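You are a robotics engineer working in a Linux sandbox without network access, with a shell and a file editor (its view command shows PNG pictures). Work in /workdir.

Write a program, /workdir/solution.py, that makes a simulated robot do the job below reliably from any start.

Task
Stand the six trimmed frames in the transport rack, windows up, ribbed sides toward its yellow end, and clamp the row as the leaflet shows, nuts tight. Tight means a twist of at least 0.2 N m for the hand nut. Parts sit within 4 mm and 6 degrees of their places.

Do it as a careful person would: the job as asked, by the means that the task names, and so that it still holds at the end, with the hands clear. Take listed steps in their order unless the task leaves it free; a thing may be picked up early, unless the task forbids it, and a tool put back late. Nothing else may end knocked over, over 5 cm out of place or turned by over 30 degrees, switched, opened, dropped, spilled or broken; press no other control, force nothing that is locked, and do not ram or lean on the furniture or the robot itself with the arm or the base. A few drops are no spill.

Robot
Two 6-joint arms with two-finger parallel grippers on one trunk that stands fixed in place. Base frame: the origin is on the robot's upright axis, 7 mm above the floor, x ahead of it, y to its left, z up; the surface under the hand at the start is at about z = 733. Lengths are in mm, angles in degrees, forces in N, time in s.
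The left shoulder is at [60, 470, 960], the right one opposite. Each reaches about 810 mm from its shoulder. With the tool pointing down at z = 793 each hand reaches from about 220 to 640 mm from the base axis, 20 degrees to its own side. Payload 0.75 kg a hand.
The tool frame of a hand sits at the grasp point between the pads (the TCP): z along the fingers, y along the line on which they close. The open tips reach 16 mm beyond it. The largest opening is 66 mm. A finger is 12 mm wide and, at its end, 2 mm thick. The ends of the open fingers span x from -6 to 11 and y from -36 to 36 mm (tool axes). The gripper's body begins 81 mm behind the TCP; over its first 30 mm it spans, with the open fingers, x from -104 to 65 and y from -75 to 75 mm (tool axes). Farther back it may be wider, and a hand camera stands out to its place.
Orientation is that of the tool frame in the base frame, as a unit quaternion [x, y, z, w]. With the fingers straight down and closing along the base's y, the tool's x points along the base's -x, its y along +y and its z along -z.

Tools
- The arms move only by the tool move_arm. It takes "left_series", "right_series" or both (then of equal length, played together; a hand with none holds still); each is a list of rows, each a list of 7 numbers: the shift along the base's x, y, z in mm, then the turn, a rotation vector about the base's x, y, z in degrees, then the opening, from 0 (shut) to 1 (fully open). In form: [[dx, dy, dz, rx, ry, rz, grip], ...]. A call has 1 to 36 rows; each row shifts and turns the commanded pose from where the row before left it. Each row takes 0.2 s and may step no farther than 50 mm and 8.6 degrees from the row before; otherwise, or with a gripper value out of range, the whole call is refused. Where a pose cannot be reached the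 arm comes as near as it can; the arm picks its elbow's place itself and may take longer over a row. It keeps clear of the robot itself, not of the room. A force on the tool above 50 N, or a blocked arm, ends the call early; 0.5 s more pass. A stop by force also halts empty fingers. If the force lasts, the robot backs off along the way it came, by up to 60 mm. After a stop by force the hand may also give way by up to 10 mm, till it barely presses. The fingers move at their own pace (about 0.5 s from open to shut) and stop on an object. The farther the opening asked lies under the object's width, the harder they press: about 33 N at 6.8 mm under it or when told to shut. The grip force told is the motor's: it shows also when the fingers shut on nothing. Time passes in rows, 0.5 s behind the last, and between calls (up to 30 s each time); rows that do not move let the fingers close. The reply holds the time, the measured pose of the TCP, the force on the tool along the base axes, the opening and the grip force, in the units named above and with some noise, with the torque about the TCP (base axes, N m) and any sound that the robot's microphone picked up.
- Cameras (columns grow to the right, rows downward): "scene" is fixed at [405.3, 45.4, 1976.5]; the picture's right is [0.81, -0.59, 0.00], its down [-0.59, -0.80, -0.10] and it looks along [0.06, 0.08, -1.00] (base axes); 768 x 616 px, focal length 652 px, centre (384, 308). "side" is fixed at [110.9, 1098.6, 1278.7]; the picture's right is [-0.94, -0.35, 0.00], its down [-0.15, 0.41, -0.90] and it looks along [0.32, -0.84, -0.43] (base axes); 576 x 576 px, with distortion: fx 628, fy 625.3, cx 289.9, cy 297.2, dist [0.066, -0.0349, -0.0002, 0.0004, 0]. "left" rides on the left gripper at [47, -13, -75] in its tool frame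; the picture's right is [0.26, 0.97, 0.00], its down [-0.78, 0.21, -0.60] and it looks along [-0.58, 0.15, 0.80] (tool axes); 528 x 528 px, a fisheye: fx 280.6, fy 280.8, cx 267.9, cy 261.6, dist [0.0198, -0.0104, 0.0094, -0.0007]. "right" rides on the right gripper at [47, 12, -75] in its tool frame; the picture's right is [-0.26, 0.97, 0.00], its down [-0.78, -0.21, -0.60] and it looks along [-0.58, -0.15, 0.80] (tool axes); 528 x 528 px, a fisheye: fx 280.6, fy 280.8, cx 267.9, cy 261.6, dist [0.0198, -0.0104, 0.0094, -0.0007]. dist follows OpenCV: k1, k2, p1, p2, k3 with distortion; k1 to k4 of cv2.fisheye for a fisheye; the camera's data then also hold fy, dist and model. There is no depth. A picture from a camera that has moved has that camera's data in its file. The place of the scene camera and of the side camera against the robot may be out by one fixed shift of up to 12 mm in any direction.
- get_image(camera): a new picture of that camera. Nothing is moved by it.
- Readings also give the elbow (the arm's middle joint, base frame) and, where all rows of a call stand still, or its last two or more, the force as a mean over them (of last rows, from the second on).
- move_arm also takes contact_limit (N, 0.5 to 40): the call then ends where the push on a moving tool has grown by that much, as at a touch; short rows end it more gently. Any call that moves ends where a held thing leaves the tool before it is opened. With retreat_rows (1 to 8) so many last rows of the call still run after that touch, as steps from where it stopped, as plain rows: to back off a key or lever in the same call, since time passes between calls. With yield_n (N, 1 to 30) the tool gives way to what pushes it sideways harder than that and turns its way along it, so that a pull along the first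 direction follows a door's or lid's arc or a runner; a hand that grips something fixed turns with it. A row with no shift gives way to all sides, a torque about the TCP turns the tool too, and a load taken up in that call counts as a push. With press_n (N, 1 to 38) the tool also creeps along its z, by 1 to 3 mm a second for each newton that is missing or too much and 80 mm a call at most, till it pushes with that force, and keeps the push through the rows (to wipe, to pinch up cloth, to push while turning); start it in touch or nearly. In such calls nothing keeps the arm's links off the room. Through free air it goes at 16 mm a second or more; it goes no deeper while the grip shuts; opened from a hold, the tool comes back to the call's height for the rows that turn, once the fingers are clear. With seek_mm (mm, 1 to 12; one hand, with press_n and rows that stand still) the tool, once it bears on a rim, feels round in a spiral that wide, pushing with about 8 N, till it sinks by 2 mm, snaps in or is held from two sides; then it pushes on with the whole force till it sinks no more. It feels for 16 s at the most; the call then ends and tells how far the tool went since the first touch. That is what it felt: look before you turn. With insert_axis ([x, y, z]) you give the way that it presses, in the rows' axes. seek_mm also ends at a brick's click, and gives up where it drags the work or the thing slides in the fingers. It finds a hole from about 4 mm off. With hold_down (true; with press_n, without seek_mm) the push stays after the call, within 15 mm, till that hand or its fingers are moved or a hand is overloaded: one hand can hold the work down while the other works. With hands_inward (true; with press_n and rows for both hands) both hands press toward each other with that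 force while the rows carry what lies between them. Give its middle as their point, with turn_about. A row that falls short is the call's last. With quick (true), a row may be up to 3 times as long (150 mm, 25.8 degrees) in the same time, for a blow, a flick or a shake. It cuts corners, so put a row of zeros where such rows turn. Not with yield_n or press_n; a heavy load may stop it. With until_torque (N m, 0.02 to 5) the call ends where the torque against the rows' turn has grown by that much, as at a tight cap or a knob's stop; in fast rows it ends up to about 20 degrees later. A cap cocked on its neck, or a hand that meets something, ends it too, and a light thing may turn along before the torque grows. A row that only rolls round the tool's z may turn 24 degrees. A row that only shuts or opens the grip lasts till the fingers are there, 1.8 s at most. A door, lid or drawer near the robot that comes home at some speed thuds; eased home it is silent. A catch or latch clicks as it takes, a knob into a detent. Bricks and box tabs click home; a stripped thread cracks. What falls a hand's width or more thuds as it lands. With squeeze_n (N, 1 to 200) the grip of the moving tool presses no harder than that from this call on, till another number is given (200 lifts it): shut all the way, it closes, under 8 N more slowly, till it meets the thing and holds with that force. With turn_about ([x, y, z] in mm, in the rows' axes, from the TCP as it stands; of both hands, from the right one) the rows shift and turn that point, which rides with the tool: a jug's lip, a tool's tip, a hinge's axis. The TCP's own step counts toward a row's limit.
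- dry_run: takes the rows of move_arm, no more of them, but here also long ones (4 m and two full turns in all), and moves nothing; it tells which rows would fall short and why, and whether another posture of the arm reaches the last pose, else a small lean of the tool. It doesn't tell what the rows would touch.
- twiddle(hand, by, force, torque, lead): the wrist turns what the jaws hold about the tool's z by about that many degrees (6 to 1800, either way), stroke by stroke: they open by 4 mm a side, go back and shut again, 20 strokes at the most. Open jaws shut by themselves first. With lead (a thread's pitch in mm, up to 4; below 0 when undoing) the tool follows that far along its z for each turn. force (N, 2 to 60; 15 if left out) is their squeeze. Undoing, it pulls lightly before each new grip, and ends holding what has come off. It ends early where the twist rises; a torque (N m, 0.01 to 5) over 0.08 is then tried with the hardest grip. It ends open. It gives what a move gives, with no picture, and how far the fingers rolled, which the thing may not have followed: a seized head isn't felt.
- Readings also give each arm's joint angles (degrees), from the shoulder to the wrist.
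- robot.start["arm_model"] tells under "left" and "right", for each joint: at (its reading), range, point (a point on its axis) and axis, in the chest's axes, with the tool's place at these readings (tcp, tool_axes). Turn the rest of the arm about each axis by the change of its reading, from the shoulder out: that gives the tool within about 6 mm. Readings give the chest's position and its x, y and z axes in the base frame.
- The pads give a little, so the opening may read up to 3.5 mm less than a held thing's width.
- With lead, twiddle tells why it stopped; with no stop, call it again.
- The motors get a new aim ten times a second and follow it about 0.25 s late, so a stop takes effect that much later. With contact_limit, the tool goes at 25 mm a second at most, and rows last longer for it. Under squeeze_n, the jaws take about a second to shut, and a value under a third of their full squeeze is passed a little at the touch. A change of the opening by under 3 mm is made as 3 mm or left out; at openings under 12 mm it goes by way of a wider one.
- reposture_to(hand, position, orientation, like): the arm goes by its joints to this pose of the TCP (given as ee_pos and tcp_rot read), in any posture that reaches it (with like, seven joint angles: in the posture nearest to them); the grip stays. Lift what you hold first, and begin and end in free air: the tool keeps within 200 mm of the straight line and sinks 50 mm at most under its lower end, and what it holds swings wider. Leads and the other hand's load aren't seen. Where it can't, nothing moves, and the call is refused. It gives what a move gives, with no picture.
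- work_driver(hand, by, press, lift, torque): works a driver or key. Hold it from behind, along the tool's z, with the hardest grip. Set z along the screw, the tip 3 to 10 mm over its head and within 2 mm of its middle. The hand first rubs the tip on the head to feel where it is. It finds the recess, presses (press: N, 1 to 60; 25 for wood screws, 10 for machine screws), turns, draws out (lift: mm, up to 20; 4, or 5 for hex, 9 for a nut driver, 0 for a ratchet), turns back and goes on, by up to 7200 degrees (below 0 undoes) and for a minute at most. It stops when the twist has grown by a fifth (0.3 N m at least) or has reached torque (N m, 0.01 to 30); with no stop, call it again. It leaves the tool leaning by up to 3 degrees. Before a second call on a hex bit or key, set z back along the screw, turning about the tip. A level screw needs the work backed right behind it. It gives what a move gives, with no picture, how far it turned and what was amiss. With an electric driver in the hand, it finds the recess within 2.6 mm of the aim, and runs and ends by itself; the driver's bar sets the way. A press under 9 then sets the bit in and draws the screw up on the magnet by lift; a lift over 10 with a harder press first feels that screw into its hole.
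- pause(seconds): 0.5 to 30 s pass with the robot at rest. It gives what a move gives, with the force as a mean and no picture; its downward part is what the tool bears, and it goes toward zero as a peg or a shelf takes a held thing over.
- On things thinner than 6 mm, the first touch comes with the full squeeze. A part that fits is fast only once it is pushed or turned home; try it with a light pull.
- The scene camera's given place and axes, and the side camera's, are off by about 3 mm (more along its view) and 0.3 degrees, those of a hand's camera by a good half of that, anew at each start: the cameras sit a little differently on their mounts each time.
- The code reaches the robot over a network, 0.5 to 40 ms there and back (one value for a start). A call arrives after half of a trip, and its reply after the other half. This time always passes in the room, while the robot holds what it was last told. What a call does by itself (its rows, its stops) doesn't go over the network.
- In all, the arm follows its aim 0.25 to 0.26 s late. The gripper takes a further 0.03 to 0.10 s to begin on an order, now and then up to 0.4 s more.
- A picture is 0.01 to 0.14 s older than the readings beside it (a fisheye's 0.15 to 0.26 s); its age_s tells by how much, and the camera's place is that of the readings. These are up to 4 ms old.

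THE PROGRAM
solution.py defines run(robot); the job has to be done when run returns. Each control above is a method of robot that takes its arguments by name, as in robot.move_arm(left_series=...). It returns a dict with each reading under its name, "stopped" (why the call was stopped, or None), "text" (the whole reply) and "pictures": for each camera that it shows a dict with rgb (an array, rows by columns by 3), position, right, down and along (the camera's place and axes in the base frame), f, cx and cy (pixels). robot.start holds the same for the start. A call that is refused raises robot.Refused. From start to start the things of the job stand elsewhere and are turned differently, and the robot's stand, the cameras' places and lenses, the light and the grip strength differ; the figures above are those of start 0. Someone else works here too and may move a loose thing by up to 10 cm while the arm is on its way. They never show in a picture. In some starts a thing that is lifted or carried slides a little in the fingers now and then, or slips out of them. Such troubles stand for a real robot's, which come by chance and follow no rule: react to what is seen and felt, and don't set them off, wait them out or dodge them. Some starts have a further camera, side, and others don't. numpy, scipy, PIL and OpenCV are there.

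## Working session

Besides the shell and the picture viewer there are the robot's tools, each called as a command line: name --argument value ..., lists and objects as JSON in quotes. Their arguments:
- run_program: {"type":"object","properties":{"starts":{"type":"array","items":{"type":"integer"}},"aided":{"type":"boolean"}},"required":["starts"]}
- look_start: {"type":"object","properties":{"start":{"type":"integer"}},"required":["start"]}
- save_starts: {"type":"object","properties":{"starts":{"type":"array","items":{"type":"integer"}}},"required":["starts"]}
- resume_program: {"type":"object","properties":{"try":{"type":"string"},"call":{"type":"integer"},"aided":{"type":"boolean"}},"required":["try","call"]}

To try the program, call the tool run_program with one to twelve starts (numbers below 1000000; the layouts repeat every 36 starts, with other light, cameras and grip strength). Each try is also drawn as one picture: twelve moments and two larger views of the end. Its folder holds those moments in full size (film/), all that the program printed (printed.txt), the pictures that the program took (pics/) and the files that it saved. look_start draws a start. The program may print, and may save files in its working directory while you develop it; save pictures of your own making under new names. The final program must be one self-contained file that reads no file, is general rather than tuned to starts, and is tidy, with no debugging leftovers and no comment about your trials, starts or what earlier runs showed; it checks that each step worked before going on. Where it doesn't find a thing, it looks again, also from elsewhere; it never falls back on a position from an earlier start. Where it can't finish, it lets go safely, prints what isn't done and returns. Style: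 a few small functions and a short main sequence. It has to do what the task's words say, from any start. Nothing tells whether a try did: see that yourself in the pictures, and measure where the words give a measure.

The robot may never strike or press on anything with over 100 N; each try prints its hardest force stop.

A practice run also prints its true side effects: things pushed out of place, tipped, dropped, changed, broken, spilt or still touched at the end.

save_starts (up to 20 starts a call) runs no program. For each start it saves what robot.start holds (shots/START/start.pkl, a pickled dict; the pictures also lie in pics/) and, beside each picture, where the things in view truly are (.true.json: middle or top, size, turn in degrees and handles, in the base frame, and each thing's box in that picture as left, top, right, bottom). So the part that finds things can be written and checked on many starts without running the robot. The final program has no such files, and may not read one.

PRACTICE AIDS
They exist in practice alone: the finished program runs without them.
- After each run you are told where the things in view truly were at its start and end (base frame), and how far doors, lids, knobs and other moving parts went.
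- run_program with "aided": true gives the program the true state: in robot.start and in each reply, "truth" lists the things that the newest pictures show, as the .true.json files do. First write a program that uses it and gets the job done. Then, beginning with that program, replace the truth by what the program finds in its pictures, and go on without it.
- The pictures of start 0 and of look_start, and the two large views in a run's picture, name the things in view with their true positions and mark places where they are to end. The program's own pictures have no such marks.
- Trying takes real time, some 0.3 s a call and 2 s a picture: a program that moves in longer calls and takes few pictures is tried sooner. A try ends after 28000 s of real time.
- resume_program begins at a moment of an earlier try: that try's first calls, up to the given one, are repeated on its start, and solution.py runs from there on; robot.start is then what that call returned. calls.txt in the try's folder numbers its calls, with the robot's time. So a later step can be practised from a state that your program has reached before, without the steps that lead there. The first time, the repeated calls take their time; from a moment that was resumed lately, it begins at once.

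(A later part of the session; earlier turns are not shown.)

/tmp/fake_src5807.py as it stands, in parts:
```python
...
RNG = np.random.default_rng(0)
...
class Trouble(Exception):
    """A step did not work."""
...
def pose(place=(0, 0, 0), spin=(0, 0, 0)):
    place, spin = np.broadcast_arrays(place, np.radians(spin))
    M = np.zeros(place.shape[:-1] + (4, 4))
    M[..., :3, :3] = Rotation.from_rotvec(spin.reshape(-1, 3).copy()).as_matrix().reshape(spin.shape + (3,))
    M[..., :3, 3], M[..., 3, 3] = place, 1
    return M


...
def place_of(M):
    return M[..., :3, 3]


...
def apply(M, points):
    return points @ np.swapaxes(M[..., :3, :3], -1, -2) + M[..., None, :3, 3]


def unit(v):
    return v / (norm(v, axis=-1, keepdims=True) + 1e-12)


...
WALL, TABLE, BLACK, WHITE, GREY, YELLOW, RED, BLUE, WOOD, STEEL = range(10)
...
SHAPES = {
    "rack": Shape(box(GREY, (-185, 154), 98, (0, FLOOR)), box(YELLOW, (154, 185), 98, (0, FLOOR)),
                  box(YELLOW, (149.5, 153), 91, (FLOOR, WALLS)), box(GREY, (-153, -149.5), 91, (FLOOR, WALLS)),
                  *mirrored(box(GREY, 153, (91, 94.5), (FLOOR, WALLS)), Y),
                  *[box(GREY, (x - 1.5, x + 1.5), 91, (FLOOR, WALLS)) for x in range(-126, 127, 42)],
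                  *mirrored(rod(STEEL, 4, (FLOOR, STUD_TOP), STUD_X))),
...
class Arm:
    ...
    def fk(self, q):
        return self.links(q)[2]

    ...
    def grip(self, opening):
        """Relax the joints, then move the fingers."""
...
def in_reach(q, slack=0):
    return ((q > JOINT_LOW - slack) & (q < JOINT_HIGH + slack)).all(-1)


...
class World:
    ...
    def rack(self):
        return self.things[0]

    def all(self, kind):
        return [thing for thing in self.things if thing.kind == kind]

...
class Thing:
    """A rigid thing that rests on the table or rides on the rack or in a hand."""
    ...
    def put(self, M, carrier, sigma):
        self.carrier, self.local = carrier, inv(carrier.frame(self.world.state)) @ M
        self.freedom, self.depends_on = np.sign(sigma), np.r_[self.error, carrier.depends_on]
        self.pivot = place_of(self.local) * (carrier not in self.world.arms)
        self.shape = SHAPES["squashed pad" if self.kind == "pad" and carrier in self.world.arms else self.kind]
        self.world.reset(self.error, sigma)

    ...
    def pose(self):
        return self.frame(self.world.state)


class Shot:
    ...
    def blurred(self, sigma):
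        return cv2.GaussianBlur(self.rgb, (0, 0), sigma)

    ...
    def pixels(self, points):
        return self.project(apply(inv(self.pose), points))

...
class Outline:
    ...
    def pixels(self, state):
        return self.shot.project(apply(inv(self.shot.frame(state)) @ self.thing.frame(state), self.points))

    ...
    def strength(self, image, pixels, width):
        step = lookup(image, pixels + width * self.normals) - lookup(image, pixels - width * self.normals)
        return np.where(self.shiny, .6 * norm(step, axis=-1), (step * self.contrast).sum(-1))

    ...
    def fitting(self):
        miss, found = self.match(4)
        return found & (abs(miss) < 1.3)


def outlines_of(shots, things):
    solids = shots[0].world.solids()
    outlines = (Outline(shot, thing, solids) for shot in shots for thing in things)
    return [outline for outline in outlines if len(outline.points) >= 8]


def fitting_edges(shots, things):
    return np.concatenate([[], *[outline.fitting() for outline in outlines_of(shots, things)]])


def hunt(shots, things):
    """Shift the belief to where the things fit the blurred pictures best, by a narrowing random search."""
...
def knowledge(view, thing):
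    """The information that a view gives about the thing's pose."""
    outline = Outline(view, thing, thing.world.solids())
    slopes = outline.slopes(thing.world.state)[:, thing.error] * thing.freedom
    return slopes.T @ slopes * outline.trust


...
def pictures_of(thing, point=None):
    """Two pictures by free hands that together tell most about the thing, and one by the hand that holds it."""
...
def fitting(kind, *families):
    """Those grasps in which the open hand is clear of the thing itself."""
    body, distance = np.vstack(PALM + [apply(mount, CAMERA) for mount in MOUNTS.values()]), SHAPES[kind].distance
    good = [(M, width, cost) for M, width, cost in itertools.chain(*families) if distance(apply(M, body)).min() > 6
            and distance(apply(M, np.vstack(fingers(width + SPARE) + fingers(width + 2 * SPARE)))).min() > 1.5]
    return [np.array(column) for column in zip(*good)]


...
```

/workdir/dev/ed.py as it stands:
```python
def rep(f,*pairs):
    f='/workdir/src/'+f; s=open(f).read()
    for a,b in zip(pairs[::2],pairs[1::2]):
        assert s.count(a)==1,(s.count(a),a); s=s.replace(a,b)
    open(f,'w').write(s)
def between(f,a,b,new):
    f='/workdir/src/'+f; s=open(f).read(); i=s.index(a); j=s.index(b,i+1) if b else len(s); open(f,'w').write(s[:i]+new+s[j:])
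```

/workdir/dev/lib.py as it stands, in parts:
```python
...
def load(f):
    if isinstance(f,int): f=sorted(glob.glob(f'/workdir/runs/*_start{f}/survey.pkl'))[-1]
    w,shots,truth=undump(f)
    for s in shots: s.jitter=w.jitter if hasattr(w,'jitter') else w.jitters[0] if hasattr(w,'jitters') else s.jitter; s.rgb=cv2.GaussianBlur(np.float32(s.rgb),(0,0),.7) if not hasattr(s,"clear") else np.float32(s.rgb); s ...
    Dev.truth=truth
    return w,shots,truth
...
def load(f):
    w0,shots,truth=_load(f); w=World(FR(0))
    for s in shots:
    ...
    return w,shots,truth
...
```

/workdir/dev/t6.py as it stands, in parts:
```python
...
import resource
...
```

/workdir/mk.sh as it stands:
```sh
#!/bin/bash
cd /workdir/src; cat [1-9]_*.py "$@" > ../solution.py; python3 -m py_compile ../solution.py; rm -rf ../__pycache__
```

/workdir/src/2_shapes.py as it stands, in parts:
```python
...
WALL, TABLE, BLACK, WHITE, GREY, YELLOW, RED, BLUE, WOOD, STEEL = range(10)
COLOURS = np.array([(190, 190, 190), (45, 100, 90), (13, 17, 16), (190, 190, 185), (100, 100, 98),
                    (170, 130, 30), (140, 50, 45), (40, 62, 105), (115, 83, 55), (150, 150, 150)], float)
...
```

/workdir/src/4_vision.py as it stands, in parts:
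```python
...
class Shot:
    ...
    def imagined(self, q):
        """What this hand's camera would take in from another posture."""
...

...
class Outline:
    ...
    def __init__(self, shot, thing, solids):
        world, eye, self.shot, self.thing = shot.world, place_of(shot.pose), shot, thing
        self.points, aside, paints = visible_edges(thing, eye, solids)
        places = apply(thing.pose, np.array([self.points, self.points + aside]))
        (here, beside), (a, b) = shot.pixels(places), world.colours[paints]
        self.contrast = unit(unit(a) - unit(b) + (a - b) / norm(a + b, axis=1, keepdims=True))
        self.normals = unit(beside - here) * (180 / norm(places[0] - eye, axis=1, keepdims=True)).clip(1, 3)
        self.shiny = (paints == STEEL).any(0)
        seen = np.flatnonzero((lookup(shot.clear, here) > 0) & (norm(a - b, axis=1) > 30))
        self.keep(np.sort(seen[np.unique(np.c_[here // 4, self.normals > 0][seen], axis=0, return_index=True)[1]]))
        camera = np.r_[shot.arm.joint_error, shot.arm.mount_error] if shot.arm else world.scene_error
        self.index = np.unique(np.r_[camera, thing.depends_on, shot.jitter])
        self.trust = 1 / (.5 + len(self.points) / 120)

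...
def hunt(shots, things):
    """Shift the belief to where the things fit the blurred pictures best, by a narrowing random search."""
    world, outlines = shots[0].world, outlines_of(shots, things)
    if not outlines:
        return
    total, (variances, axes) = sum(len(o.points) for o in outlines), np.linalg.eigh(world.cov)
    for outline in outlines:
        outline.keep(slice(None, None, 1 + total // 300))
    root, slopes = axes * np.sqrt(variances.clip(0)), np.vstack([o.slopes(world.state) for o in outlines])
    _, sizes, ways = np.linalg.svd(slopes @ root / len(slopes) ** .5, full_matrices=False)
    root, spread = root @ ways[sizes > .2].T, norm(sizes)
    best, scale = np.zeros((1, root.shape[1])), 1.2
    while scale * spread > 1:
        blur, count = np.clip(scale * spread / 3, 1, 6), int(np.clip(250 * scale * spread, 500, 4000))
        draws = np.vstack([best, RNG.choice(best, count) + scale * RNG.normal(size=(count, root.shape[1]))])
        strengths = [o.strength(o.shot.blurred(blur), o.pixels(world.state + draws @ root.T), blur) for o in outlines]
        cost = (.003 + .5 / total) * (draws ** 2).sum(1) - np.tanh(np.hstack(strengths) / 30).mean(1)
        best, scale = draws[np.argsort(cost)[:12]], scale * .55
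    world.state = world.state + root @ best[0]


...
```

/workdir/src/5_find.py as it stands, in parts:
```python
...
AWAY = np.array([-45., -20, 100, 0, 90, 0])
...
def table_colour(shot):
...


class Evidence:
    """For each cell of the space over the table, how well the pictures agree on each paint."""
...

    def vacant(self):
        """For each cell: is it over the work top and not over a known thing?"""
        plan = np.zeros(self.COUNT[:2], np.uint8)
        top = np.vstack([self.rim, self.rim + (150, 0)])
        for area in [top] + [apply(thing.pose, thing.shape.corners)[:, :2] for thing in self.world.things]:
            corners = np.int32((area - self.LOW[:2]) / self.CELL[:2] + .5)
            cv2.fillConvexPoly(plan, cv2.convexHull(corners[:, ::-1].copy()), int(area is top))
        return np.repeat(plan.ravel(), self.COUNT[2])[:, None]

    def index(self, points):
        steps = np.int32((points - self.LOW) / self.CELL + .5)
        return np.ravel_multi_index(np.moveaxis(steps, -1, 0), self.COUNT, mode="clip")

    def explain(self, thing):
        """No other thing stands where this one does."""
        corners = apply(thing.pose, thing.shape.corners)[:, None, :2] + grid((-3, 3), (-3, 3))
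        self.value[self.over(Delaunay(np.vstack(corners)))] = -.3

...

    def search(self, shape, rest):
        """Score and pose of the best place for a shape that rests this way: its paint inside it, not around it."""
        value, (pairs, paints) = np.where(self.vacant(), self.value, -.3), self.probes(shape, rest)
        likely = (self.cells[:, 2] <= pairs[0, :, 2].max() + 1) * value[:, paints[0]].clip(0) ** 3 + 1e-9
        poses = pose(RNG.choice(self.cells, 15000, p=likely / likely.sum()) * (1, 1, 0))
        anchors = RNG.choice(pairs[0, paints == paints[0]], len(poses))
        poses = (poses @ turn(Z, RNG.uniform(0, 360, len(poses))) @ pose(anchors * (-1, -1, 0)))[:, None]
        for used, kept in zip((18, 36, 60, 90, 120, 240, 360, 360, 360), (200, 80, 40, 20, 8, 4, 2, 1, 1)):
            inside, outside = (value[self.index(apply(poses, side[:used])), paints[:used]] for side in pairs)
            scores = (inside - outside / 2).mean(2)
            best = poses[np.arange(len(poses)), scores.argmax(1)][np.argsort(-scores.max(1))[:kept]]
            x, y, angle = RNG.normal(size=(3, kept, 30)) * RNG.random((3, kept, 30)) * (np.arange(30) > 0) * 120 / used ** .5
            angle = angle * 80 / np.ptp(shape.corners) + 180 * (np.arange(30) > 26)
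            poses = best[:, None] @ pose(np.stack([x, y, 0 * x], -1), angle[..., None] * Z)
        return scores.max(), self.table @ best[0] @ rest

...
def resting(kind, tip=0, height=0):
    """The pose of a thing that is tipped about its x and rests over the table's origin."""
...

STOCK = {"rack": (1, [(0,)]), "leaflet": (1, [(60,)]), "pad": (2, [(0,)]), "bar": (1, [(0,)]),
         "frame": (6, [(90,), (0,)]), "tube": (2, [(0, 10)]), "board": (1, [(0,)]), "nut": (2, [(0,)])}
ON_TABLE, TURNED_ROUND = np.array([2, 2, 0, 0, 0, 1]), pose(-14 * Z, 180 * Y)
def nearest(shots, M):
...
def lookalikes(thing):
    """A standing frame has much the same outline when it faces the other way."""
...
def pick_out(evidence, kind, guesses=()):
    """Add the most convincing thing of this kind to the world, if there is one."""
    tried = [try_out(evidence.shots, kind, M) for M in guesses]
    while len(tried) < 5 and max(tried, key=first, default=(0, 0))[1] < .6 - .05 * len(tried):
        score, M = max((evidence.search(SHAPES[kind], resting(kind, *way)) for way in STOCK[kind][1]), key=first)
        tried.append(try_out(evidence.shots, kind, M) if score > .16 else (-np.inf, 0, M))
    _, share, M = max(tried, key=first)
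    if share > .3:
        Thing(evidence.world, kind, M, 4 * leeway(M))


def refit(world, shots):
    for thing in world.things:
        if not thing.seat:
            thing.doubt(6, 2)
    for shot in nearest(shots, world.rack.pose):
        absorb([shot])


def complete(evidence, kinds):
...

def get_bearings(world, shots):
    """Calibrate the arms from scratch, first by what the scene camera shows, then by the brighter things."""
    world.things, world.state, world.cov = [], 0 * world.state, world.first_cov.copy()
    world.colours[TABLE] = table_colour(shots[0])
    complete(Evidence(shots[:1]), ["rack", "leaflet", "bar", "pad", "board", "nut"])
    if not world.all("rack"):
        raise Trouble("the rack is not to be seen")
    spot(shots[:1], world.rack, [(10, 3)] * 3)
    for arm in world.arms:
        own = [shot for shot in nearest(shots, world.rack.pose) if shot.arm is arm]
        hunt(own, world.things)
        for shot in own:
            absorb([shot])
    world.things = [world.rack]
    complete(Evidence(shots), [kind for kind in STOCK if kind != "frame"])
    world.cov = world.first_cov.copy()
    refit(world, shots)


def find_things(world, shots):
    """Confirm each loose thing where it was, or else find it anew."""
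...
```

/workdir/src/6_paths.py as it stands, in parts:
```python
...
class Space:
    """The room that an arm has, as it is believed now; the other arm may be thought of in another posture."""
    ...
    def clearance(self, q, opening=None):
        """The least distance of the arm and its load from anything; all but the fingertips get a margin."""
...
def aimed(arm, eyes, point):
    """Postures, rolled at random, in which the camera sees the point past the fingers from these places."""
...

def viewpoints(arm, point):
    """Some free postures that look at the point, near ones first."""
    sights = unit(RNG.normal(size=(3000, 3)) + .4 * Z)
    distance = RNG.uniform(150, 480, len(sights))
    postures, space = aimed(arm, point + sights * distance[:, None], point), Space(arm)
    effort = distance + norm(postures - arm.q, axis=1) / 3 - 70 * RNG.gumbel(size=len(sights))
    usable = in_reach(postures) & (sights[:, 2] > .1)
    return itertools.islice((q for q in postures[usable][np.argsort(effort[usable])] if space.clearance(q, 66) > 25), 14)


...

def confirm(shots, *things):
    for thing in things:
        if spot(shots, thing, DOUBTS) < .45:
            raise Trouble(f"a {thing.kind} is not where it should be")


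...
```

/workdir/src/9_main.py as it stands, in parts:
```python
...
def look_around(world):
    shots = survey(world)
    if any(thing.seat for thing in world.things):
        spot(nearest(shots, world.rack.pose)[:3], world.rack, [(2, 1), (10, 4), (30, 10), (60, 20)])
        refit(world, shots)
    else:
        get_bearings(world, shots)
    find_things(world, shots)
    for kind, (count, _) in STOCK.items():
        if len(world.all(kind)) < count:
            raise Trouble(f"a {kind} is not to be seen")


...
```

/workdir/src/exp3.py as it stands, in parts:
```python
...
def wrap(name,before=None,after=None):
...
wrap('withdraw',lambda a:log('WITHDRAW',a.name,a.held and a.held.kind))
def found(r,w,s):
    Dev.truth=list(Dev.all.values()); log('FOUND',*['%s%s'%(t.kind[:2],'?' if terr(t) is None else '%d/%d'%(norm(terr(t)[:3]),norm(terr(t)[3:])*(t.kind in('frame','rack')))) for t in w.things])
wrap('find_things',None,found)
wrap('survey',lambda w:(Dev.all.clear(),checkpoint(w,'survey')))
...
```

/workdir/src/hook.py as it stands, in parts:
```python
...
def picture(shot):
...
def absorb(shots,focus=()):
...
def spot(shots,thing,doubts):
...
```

```bash
cd /workdir/src; sed -i 's/(norm(a - b, axis=1) > 30)/(a != b).any(1)/' 4_vision.py; sed -i 's/(190, 190, 185)/(190, 190, 190)/' 2_shapes.py; cd ../dev; python3 t6.py "[23]" & python3 t6.py "[31]"; wait; cat fake.py | head -60
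```

```text
31 40s 342 le2/1 pa1/0 pa1/0 tu1/0 tu2/0 bo2/0 nu0/0 nu1/0 ba2/0 fr2/0 fr1/0 fr0/0 fr1/0 fr1/0 fr1/0
23 46s 341 le3/1 pa2/0 pa1/1 ba2/1 bo5/0 nu4/0 nu6/0 fr3/0 fr3/1 fr6/0 fr5/1 fr4/1 fr4/1 MISSING
import sys,glob,json,pickle,os
src=''.join(open(f).read() for f in sorted(glob.glob('/workdir/src/[1-9]_*.py')))+open('/workdir/src/hook.py').read()
open('/tmp/fake_src.py','w').write(src); exec(compile(src,'/tmp/fake_src.py','exec'))
def log(*a): pass
class FR:
    def __init__(s,i): s.start=pickle.load(open(f'/workdir/shots/{i}/start.pkl','rb')); s.t=0
def play(self,rows,**k):
    self.world.robot.t+=.2*len(rows)+.5*(1+len(rows)//36); self.read=self.wanted; self.opening=max(self.jaws,16)
def fake_world(i):
    w=World(FR(i)); th={}
    for f in glob.glob(f'/workdir/shots/{i}/pics/*.true.json'):
        for t in json.load(open(f))['things']:
            if t['name'] in NAMES and abs(t['centre'][1])<750: th[t['name'],tuple(t['centre'])]=true_pose(t)
    w.state[w.height]=[M for k,M in th.values() if k=='rack'][0][2,3]-740
    for k,M in th.values(): Thing(w,k,M,[1,1,0,0,0,1])
    w.area=Delaunay(np.vstack([apply(t.pose,t.shape.corners)[:,:2] for t in w.things]))
    for a in w.arms: a.read=a.wanted=PARKED; a.command=a.fk(PARKED)
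    return w
if __name__=='__main__':
  Arm.play=play
  class Shot:
    def __init__(s,w,arm=None): s.pose=arm.tool@arm.mount
  def absorb(shot,*f): return {t:1 for t in f}
  for st in eval(sys.argv[1]):
    w=fake_world(st); out=[]; t0=time.time()
    for i,(kind,seat) in enumerate(seats_of(w.all('rack')[0])):
        thing=min((t for t in w.all(kind) if t.seat is None),key=lambda t:(inv(seat.base.pose)@t.pose)[0,3]//2000*1000*(kind=='frame')+norm(place_of(t.pose-seat.pose)))
        o=kind[:2]+':'
        try:
          for leg in range(4):
            arm,hold,width,target=next_leg(thing,seat); T=target.pose@hold
            o+=arm.name[0].upper()+'%d'%np.degrees(np.arccos(-T[2,2]*.999999))+('v' if abs(T[2,1])>.7 else 'l' if abs(T[2,1])>.2 else '')+('@%d'%abs((hold@pose(9*Z))[0,3]*1.001) if kind in('bar','frame') else '')
            if len(sys.argv)>2: pick(arm,thing,hold,width); put_down(arm,target,width); arm.held=None
            thing.put(target.pose,w,ON_TABLE)
            if target.depth: break
        except Trouble as e: o+='XXX'+str(e)[-9:]
        for a in w.arms: a.held=None
        thing.put(seat.pose@(pose(-45*Z)@turn(Y,4.5*(13-2*i))@pose(45*Z) if kind=='pad' else pose()),w,ON_TABLE); thing.seat=i; out.append(o)
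    print(st,' '.join(out),'%.0fs %.0f'%(time.time()-t0,w.robot.t),flush=True)
```

```bash
cd /workdir/dev; cat > t13.py <<'EOF'
exec(open('lib.py').read())
w,shots,truth=load(int(sys.argv[1]))
_t=try_out
def try_out(s,k,M):
    r=_t(s,k,M)
    if k=='tube': print(k,place_of(M),r[:2],place_of(r[2]))
    return r
_s=Evidence.search
def search(s,sh,rest):
    r=_s(s,sh,rest)
    if sh is SHAPES['tube']: print('search',r[0])
    return r
Evidence.search=search
print([t['centre'] for t in truth if 'tube' in t['name']])
get_bearings(w,shots); print(w.colours[TABLE])
b=w.all('board')[0]
if not w.all('tube'):
  for s in(-30,30): Thing(w,'tube',b.pose@pose((s,0,88)),ON_TABLE)
n=nearest(shots,b.pose)[:10]
for s in n: print([(len(o.points),o.fitting().sum()) for o in outlines_of([s],w.all('tube'))])
cv2.imwrite('/tmp/m.png',cv2.resize(np.vstack([np.hstack([picture(s) for s in n[k:k+3]]) for k in(1,4)]),None,fx=.6,fy=.6,interpolation=cv2.INTER_AREA))
EOF
python3 t13.py 23
```

```text
[[392.0, 329.0, 819.0], [377.0, 271.0, 819.0]]
search 0.6513912
tube [391.06 332.29 824.07] (np.float64(-75.39999999999998), np.float64(0.13595166163141995)) [405.59 317.37 824.07]
search 0.65752035
tube [392.37 332.67 824.07] (np.float64(-70.79999999999998), np.float64(0.14285714285714285)) [405.73 317.52 824.07]
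search 0.6398001
tube [391.77 331.67 824.07] (np.float64(-76.39999999999998), np.float64(0.13293051359516617)) [405.72 317.7  824.07]
search 0.6686417
tube [391.86 333.03 824.07] (np.float64(-71.99999999999999), np.float64(0.14545454545454545)) [405.88 317.57 824.07]
search 0.6525785
tube [391.79 332.63 824.07] (np.float64(-72.99999999999997), np.float64(0.13846153846153847)) [405.97 317.5  824.07]
search 0.66933084
tube [391.29 332.55 824.07] (np.float64(-77.99999999999999), np.float64(0.12727272727272726)) [405.84 317.59 824.07]
search 0.6822959
tube [391.56 332.74 824.07] (np.float64(-74.39999999999998), np.float64(0.13897280966767372)) [405.89 317.64 824.07]
search 0.6671961
tube [392.25 332.49 824.07] (np.float64(-75.79999999999998), np.float64(0.1355421686746988)) [405.69 317.59 824.07]
search 0.6482147
tube [391.52 332.95 824.07] (np.float64(-74.39999999999998), np.float64(0.13897280966767372)) [405.65 317.69 824.07]
search 0.665891
tube [391.95 333.08 824.07] (np.float64(-77.19999999999999), np.float64(0.13213213213213212)) [405.69 317.64 824.07]
[ 33.    96.09 123.24]
[(28, np.int64(23)), (27, np.int64(20))]
[(36, np.int64(3)), (28, np.int64(6))]
[(41, np.int64(32)), (37, np.int64(23))]
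[(19, np.int64(17))]
[(32, np.int64(31)), (14, np.int64(13))]
[(42, np.int64(33)), (40, np.int64(36))]
[(37, np.int64(30)), (30, np.int64(25))]
[(41, np.int64(19)), (36, np.int64(22))]
[(9, np.int64(9)), (40, np.int64(34))]
[(19, np.int64(5))]
```

View /tmp/m.png

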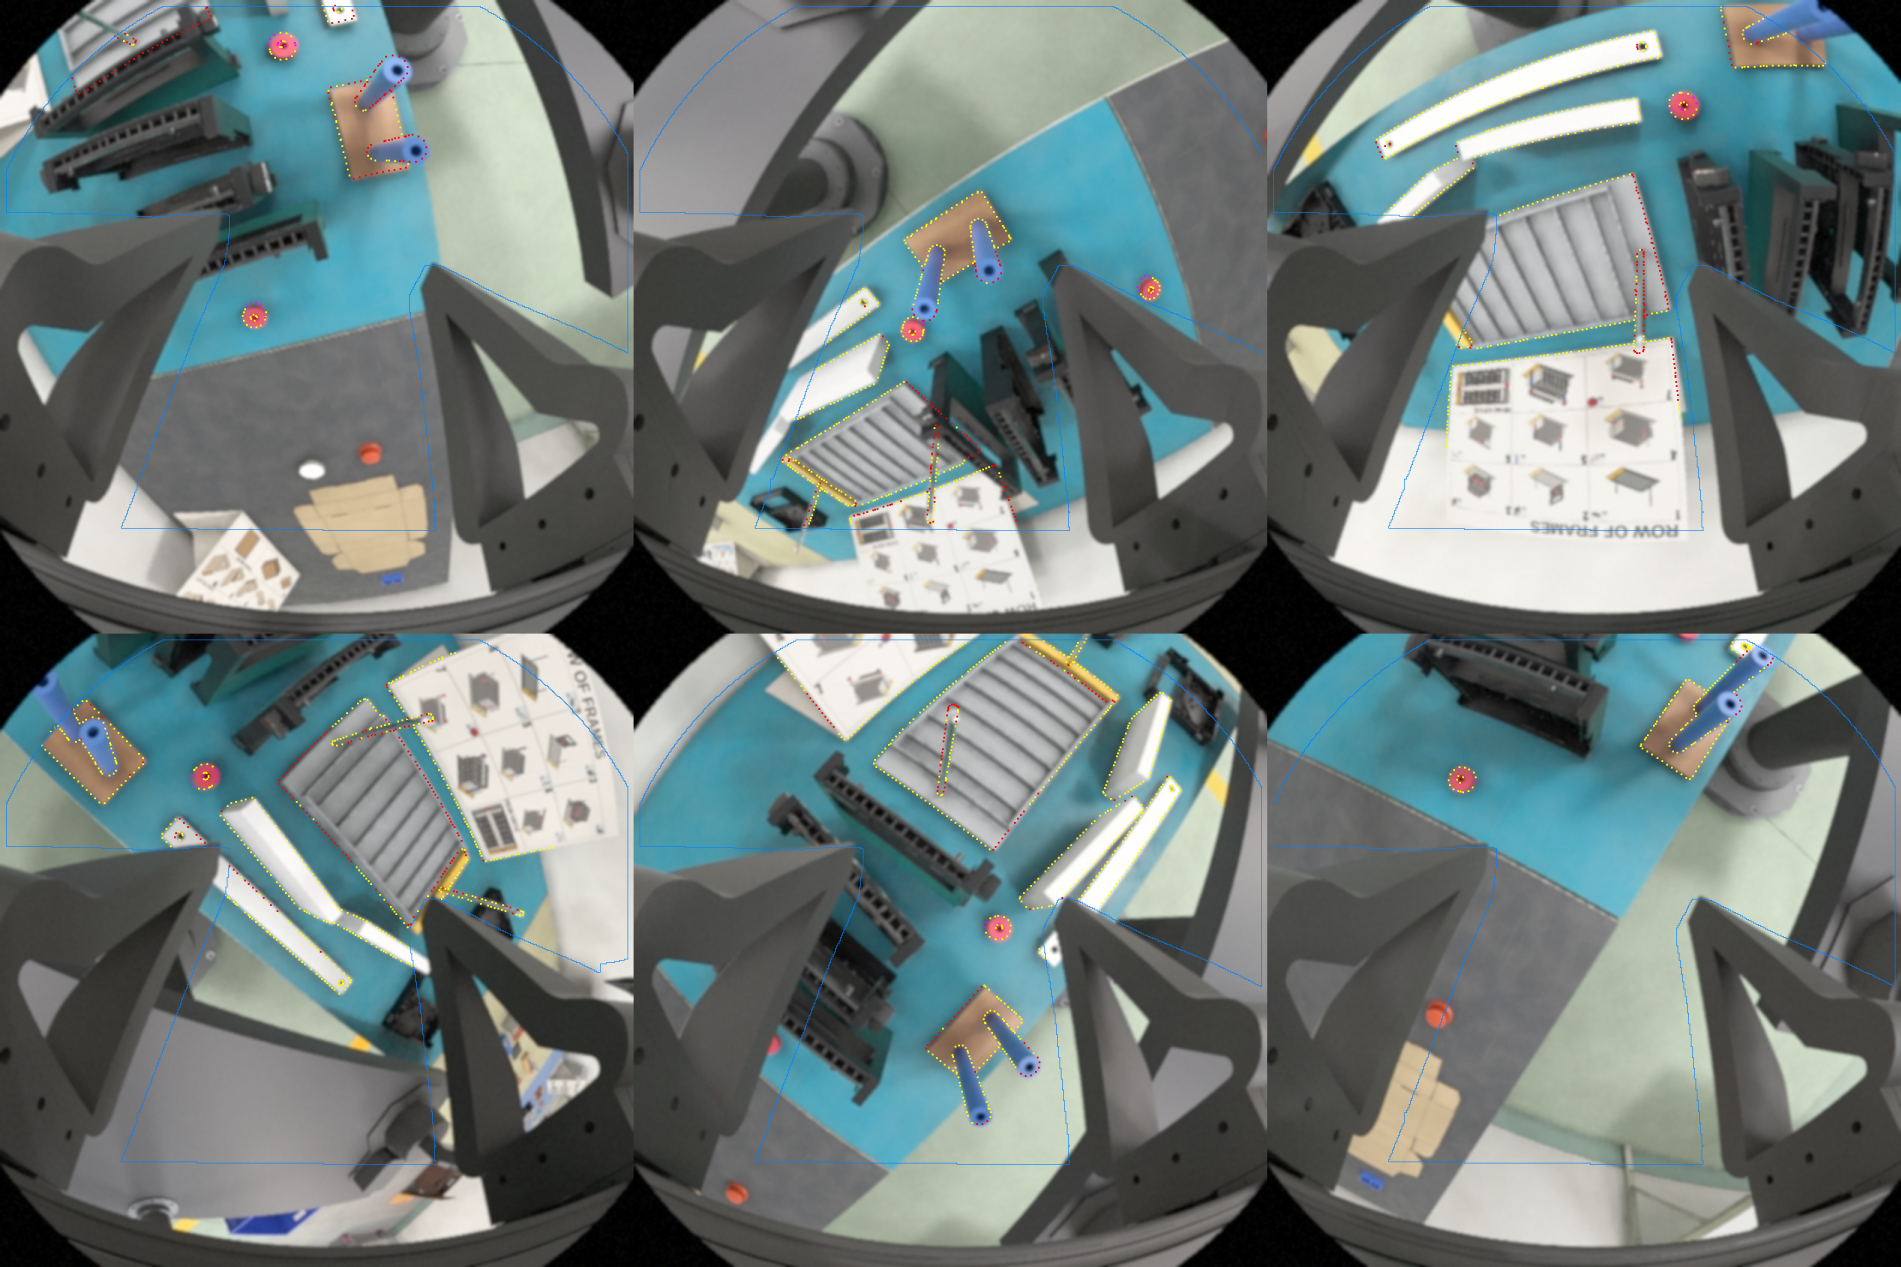

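```bash
cd /workdir/src; PYTHONPATH=../dev python3 - <<'EOF'
from ed import *
rep('4_vision.py','best, scale = draws[np.argsort(cost)[:12]], scale * .55','best, scale = np.pad(draws[np.argsort(cost)[:10]], ((0, 3), (0, 0))), scale * .55')
EOF
cd ../dev; python3 t6.py "[23,0,8]" & python3 t6.py "[31,27,13]"; wait; cat > t14.py <<'EOF'
exec(open('lib.py').read())
w,shots,truth=load(0); get_bearings(w,shots); find_things(w,shots)
for s in shots: w.last_shot[s.arm]=s
for a in w.arms: a.read=a.wanted=AWAY; a.command=a.fk(AWAY)
def travel(a,q): a.read=a.wanted=q-a.offsets
Shot=lambda w,a: w.last_shot[a].imagined(a.q)
for t in w.things[2:]:
    t0=time.time(); s=pictures_of(t)
    K=sum(knowledge(x,t) for x in s)
    print(t.kind,'%.1fs'%(time.time()-t0),[(x.arm.name[0],place_of(x.pose-t.pose).round()) for x in s],np.sqrt(np.diag(inv(K+np.eye(6)*.01))))
    for a in w.arms: a.read=a.wanted=AWAY
EOF
python3 t14.py
```

```text
31 42s 342 le2/1 pa1/0 pa1/0 tu1/0 tu2/0 bo2/0 nu0/0 nu1/0 fr2/0 fr1/0 fr0/0 fr1/0 fr1/0 fr1/0 MISSING
23 47s 342 le3/1 pa2/0 pa2/1 ba2/1 bo5/0 nu4/0 nu6/0 fr3/0 fr3/1 fr6/0 fr5/1 fr4/1 fr4/1 MISSING
0 41s 342 le1/1 pa2/1 pa2/0 ba3/0 tu4/0 tu4/0 bo4/0 nu3/0 nu3/0 fr3/1 fr3/0 fr3/0 fr2/1 fr2/1 fr4/1
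27 52s 342 le4/1 pa1/1 pa2/1 ba2/1 tu4/0 tu4/0 bo4/0 nu5/0 nu5/0 fr2/0 fr2/0 fr4/1 fr4/0 fr5/1 fr4/0
8 48s 345 pa2/0 pa2/0 ba2/1 tu2/0 tu2/0 bo1/0 nu3/0 nu2/0 fr3/0 fr3/0 fr1/0 fr1/0 fr2/0 fr2/0
13 45s 347 le4/2 pa1/0 pa1/0 ba1/0 tu1/0 tu2/0 bo2/1 nu2/0 nu2/0 fr1/0 fr1/1 fr2/1 fr2/1 fr1/0 fr2/0
pad 0.7s [('l', array([  3., -10., 204.])), ('l', array([  3., -10., 204.]))] [ 0.05  0.24 10.   10.   10.    0.06]
pad 0.7s [('l', array([ 73., 113., 122.])), ('l', array([ 73., 113., 122.]))] [ 0.07  0.11 10.   10.   10.    0.08]
bar 1.3s [('r', array([-42., -38., 202.])), ('r', array([ -48., -169.,  170.]))] [ 0.07  0.19 10.   10.   10.    0.04]
tube 0.4s [('l', array([ 12., -56., 203.])), ('l', array([ 33.,  76., 131.]))] [ 0.08  0.14 10.   10.   10.    8.83]
tube 0.5s [('l', array([-90.,  41., 187.])), ('l', array([ 39.,  70., 186.]))] [ 0.09  0.09 10.   10.   10.    8.94]
board 0.5s [('l', array([-19.,  99., 154.])), ('l', array([-19.,  99., 154.]))] [ 0.07  0.13 10.   10.   10.    0.13]
nut 0.6s [('l', array([-23.,  -9., 161.])), ('l', array([-23.,  -9., 161.]))] [ 0.09  0.09 10.   10.   10.    8.84]
nut 0.7s [('l', array([-61., -14., 152.])), ('l', array([-61., -14., 152.]))] [ 0.1   0.08 10.   10.   10.    8.9 ]
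frame 1.3s [('r', array([-11., -72., 167.])), ('r', array([-11., -72., 167.]))] [ 0.06  0.1  10.   10.   10.    0.06]
frame 1.3s [('r', array([-41.,  -5., 155.])), ('r', array([-41.,  -5., 155.]))] [ 0.1   0.07 10.   10.   10.    0.06]
frame 1.0s [('l', array([-12.,  -7., 208.])), ('l', array([-12.,  -7., 208.]))] [ 0.14  0.06 10.   10.   10.    0.05]
frame 1.3s [('l', array([-76.,  27., 190.])), ('l', array([-76.,  27., 190.]))] [ 0.15  0.07 10.   10.   10.    0.07]
frame 1.4s [('l', array([  9.,  15., 221.])), ('l', array([  9.,  15., 221.]))] [ 0.16  0.07 10.   10.   10.    0.05]
frame 0.8s [('l', array([-24.,   2., 196.])), ('l', array([-24.,   2., 196.]))] [ 0.13  0.08 10.   10.   10.    0.06]
```

```bash
cd /workdir/dev; cat > t13.py <<'EOF'
exec(open('lib.py').read())
w,shots,truth=load(int(sys.argv[1])); K=sys.argv[2]
_t=try_out; _s=Evidence.search
def try_out(s,k,M):
    r=_t(s,k,M)
    if k==K:
        t=Thing(w,k,M,ON_TABLE); n=nearest(s,M)[:10]; f=fitting_edges(n,[t]).mean(); sc=[]
        for P in (M,r[2]):
            t.put(P,w,ON_TABLE); sc.append([np.tanh(np.hstack([o.strength(o.shot.blurred(b),o.pixels(w.state),b) for o in outlines_of(n,[t])])/30).mean() for b in(1,3)])
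        w.things.pop()
        print(k,place_of(M).round(),'%.2f ->'%f,np.array(r[:2]),place_of(r[2]).round(),np.ravel(sc))
    return r
def search(s,sh,rest):
    r=_s(s,sh,rest)
    if sh is SHAPES[K]: print('search %.2f'%r[0],end=' ')
    return r
Evidence.search=search
print([t['centre'] for t in truth if K in t['name']])
get_bearings(w,shots); print('--'); find_things(w,shots)
EOF
python3 t13.py 23 tube | awk 'NR<4||NR>11' | head -9 & python3 t13.py 31 bar > /tmp/b.txt; wait; cat /tmp/b.txt
```

```text
[[392.0, 329.0, 819.0], [377.0, 271.0, 819.0]]
search 0.68 tube [392. 333. 824.] 0.19 -> [-74.6    0.14] [406. 317. 824.] [-0.09 -0.12  0.1   0.19]
search 0.70 tube [392. 332. 824.] 0.17 -> [-72.8    0.14] [406. 317. 824.] [-0.1  -0.13  0.1   0.19]
--
search 0.03 search 0.03 search 0.03 search 0.03 search 0.03 search 0.03 search 0.00 search 0.01 search 0.04 search 0.04 
[[276.0, -32.0, 746.0]]
search 0.79 bar [273. -35. 748.] 0.45 -> [73.8  0.8] [275. -35. 748.] [0.94 0.88 1.   0.9 ]
search 0.62 /workdir/dev/t13.py:7: RuntimeWarning: Mean of empty slice.
  t=Thing(w,k,M,ON_TABLE); n=nearest(s,M)[:10]; f=fitting_edges(n,[t]).mean(); sc=[]
numpy/_core/_methods.py:144: RuntimeWarning: invalid value encountered in scalar divide
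  ret = ret.dtype.type(ret / rcount)
Traceback (most recent call last):
  File "/workdir/dev/t13.py", line 19, in <module>
    get_bearings(w,shots); print('--'); find_things(w,shots)
    ~~~~~~~~~~~~^^^^^^^^^
  File "/tmp/fake_src5888.py", line 890, in get_bearings
    complete(Evidence(shots), [kind for kind in STOCK if kind != "frame"])
    ~~~~~~~~^^^^^^^^^^^^^^^^^^^^^^^^^^^^^^^^^^^^^^^^^^^^^^^^^^^^^^^^^^^^^^
  File "/tmp/fake_src5888.py", line 873, in complete
    pick_out(evidence, kind)
    ~~~~~~~~^^^^^^^^^^^^^^^^
  File "/tmp/fake_src5888.py", line 856, in pick_out
    tried.append(try_out(evidence.shots, kind, M) if score > .16 else (-np.inf, 0, M))
                 ~~~~~~~^^^^^^^^^^^^^^^^^^^^^^^^^
  File "/workdir/dev/t13.py", line 9, in try_out
    t.put(P,w,ON_TABLE); sc.append([np.tanh(np.hstack([o.strength(o.shot.blurred(b),o.pixels(w.state),b) for o in outlines_of(n,[t])])/30).mean() for b in(1,3)])
                                            ~~~~~~~~~^^^^^^^^^^^^^^^^^^^^^^^^^^^^^^^^^^^^^^^^^^^^^^^^^^^^^^^^^^^^^^^^^^^^^^^^^^^^^^^^^
ValueError: need at least one array to concatenate
```

```bash
cd /workdir/src; PYTHONPATH=../dev python3 - <<'EOF'
from ed import *
between('5_find.py','    def vacant(self)','    def index(','''    def vacant(self, ruled_out):
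        """For each cell: is it over the work top, and neither over a known thing nor over a place that is ruled out?"""
        plan, top = np.zeros(self.COUNT[:2], np.uint8), np.vstack([self.rim, self.rim + (150, 0)])
        known = [apply(thing.pose, thing.shape.corners) for thing in self.world.things if thing.kind != "board"]
        for area in [top] + known + ruled_out:
            corners = np.int32((area[:, :2] - self.LOW[:2]) / self.CELL[:2] + .5)
            cv2.fillConvexPoly(plan, cv2.convexHull(corners[:, ::-1].copy()), int(area is top))
        return np.repeat(plan.ravel(), self.COUNT[2])[:, None]

''')
between('5_find.py','    def explain(','    def search(','')
rep('5_find.py','def search(self, shape, rest):','def search(self, shape, rest, ruled_out):','self.vacant(), self','self.vacant(ruled_out), self',
'"tube": (2, [(0, 10)]), "board": (1, [(0,)]),','"board": (1, [(0,)]), "tube": (2, [(0, 10)]),',
'''        score, M = max((evidence.search(SHAPES[kind], resting(kind, *way)) for way in STOCK[kind][1]), key=first)
''','''        ruled_out = [apply(M, shape.corners) for _, share, M in tried[len(guesses):] if share < .2]
        score, M = max((evidence.search(shape, resting(kind, *way), ruled_out) for way in STOCK[kind][1]), key=first)
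''','''    tried = [try_out(evidence.shots, kind, M) for M in guesses]
''','''    shape, tried = SHAPES[kind], [try_out(evidence.shots, kind, M) for M in guesses]
''')
between('5_find.py','def get_bearings',None,'''def find_things(world, shots, kinds):
    """Confirm each loose thing where it was, or else find it anew, and add those that are missing."""
    evidence = Evidence(shots)
    world.area = Delaunay(evidence.rim)
    for _ in range(2):
        for thing in [thing for thing in world.things[1:] if not thing.seat]:
            world.things.remove(thing)
            pick_out(evidence, thing.kind, lookalikes(thing))
        complete(evidence, kinds)


def get_bearings(world, shots):
    """Calibrate the arms from scratch, first by what the scene camera shows, then by the brighter things."""
    world.things, world.state, world.cov = [], 0 * world.state, world.first_cov.copy()
    world.colours[TABLE] = table_colour(shots[0])
    complete(Evidence(shots[:1]), ["rack", "leaflet", "bar", "pad", "board", "nut"])
    if not world.all("rack"):
        raise Trouble("the rack is not to be seen")
    spot(shots[:1], world.rack, [(10, 3)] * 3)
    for arm in world.arms:
        own = [shot for shot in nearest(shots, world.rack.pose) if shot.arm is arm]
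        hunt(own, world.things)
        for shot in own:
            absorb([shot])
    find_things(world, shots, [kind for kind in STOCK if kind != "frame"])
    world.cov = world.first_cov.copy()


''')
between('9_main.py','        refit(world, shots)','    for kind, (count','''    else:
        get_bearings(world, shots)
    refit(world, shots)
    find_things(world, shots, STOCK)
    refit(world, shots)
''')
between('6_paths.py','def viewpoints','def confirm','''def viewpoints(arm, point, eyes):
    """Some free postures that look at the point, near ones first, and not from the side of these eyes."""
    sights = unit(RNG.normal(size=(3000, 3)) + .4 * Z)
    distance = RNG.uniform(150, 480, len(sights))
    postures, space = aimed(arm, point + sights * distance[:, None], point), Space(arm)
    effort = distance + norm(postures - arm.q, axis=1) / 3 - 70 * RNG.gumbel(size=len(sights))
    effort += sum(4000 * (sights @ unit(eye - point) - .7).clip(0) for eye in eyes)
    usable = in_reach(postures) & (sights[:, 2] > .1)
    free = (q for q in postures[usable][np.argsort(effort[usable])] if space.clearance(q, 66) > 25)
    return list(itertools.islice(free, 16)) or [arm.q]


def best_view(thing, point, taken):
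    """The free arm and the posture whose picture would add most to those taken."""
    world, known = thing.world, sum((knowledge(shot, thing) for shot in taken), 2 * np.eye(6))
    eyes = [place_of(shot.pose) for shot in taken]
    views = [(np.linalg.slogdet(known + knowledge(world.last_shot[arm].imagined(q), thing))[1] - norm(q - arm.q) / 200, arm, q)
             for arm in world.arms if not arm.held for q in viewpoints(arm, point, eyes)]
    return max(views, key=first)[1:]


def pictures_of(thing, point=None):
    """Two pictures of a thing by free hands, and one by the hand that holds it."""
    world, shots = thing.world, []
    for _ in range(2):
        arm, q = best_view(thing, apply(thing.pose, thing.shape.corners).mean(0) if point is None else point, shots)
        travel(arm, q)
        arm.grip(66)
        shots.append(Shot(world, arm))
    return shots + [Shot(world, arm) for arm in world.arms if arm.held]


''')
rep('exp3.py',"def found(r,w,s):","def found(r,w):","wrap('find_things',None,found)","wrap('look_around',None,found)")
rep('../dev/t6.py','get_bearings(w,shots); find_things(w,shots)','''survey=lambda w:shots
    with contextlib.suppress(Trouble): look_around(w)''')
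EOF
cd ../dev; (time python3 t6.py "HAVE[::2]") 2>&1 & (python3 t6.py "HAVE[1::2]") 2>&1; wait
```

```text
1 44s 341 le3/1 ba3/0 pa2/0 pa3/0 bo3/0 nu4/0 nu2/0 tu4/0 tu4/0 fr2/0 fr2/0 fr3/1 fr3/0 fr3/0 fr4/0
0 44s 341 le1/1 ba3/0 pa2/0 pa2/1 bo4/0 nu3/0 nu3/0 tu4/0 tu4/0 fr3/1 fr3/0 fr2/1 fr3/0 fr2/1 fr4/1
3 47s 341 ba2/0 pa1/0 pa1/0 bo2/0 nu2/0 nu1/0 le4/1 tu2/0 tu2/0 fr2/0 fr2/0 fr1/0 fr1/0 fr2/0 fr2/0
2 48s 341 le2/1 ba3/0 pa3/1 pa2/0 bo4/1 nu4/0 nu4/0 tu5/0 tu4/0 fr3/0 fr3/1 fr3/0 fr3/0 fr4/0 fr5/0
5 53s 344 le3/1 ba1/0 pa1/0 pa1/0 bo1/0 nu2/0 nu1/0 tu1/0 tu1/0 fr2/0 fr1/0 fr2/0 fr1/0 fr0/0 fr1/0
4 56s 344 le4/2 ba2/0 pa1/0 pa2/0 bo2/1 nu3/0 nu1/0 tu2/0 tu2/0 fr3/0 fr3/1 fr2/1 fr2/0 fr1/0 fr2/0
8 50s 347 ba2/1 pa2/0 pa2/0 bo1/0 nu3/0 nu2/0 tu2/0 tu2/0 fr3/0 fr3/0 fr1/0 fr2/0 fr2/0 fr1/0
6 55s 347 le1/1 ba2/0 pa2/1 pa1/0 bo1/0 nu2/0 nu1/0 tu1/0 tu1/0 fr3/0 fr3/1 fr1/0 fr1/0 fr1/0 fr2/0
18 43s 361 le2/1 ba1/0 pa1/0 pa1/0 bo2/0 nu1/0 nu3/0 tu2/0 tu2/0 fr3/1 fr2/1 fr1/1 fr2/0 fr3/1 fr2/0
13 43s 368 le4/2 ba1/0 pa1/0 pa1/0 bo2/1 nu2/0 nu2/0 tu1/0 tu2/0 fr1/0 fr1/1 fr2/1 fr1/0 fr2/1 fr2/0
25 46s 387 le2/1 ba3/0 pa2/0 pa1/0 bo2/0 nu3/0 tu2/0 tu2/0 nu3/0 fr3/0 fr2/0 fr2/1 fr2/0 fr2/0 fr2/0
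23 50s 371 le3/0 ba2/1 pa2/0 pa2/1 bo5/0 nu4/0 nu6/0 tu6/0 tu5/0 fr3/0 fr3/1 fr5/0 fr5/1 fr4/1 fr4/1
31 51s 387 le2/1 ba1/0 pa1/0 pa1/0 bo2/0 nu0/0 nu1/0 tu1/0 tu2/0 fr2/0 fr1/0 fr0/0 fr1/0 fr1/0 fr1/0
27 52s 377 le4/1 pa1/1 pa2/1 bo4/0 nu5/0 nu5/0 ba2/0 tu4/0 tu4/0 fr2/0 fr4/1 fr2/0 fr4/0 fr5/1 fr4/0

real	5m48.914s
user	5m41.345s
sys	0m3.199s
```

```bash
cd /workdir; ./mk.sh hook.py exp3.py; grep -n "inspect(\|check(\|\.jitter\b" solution.py | head; cat > dev/undef.py <<'EOF'
import ast,builtins,sys
t=ast.parse(open('/workdir/solution.py').read())
d=set(dir(builtins))
for n in ast.walk(t):
    if isinstance(n,(ast.FunctionDef,ast.ClassDef)): d.add(n.name)
    if isinstance(n,ast.Name) and not isinstance(n.ctx,ast.Load): d.add(n.id)
    if isinstance(n,ast.arg): d.add(n.arg)
    if isinstance(n,ast.alias): d.add((n.asname or n.name).split('.')[0])
    if isinstance(n,ast.ExceptHandler) and n.name: d.add(n.name)
u={n.id for n in ast.walk(t) if isinstance(n,ast.Name) and isinstance(n.ctx,ast.Load)}
a={n.attr for n in ast.walk(t) if isinstance(n,ast.Attribute)}
print('undefined',u-d); print('unused',d-u-a-set(dir(builtins)))
EOF
python3 dev/undef.py
```

```text
479:        self.jitter, world.last_shot[arm] = world.jitters[0], self
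502:        error = error + state[..., self.jitter]
578:        self.index = np.unique(np.r_[camera, thing.depends_on, shot.jitter])
666:        shot.jitter = jitter
undefined set()
unused {'_', 'persistent_load', 'files', '__getattr__', 'persistent_id'}
```

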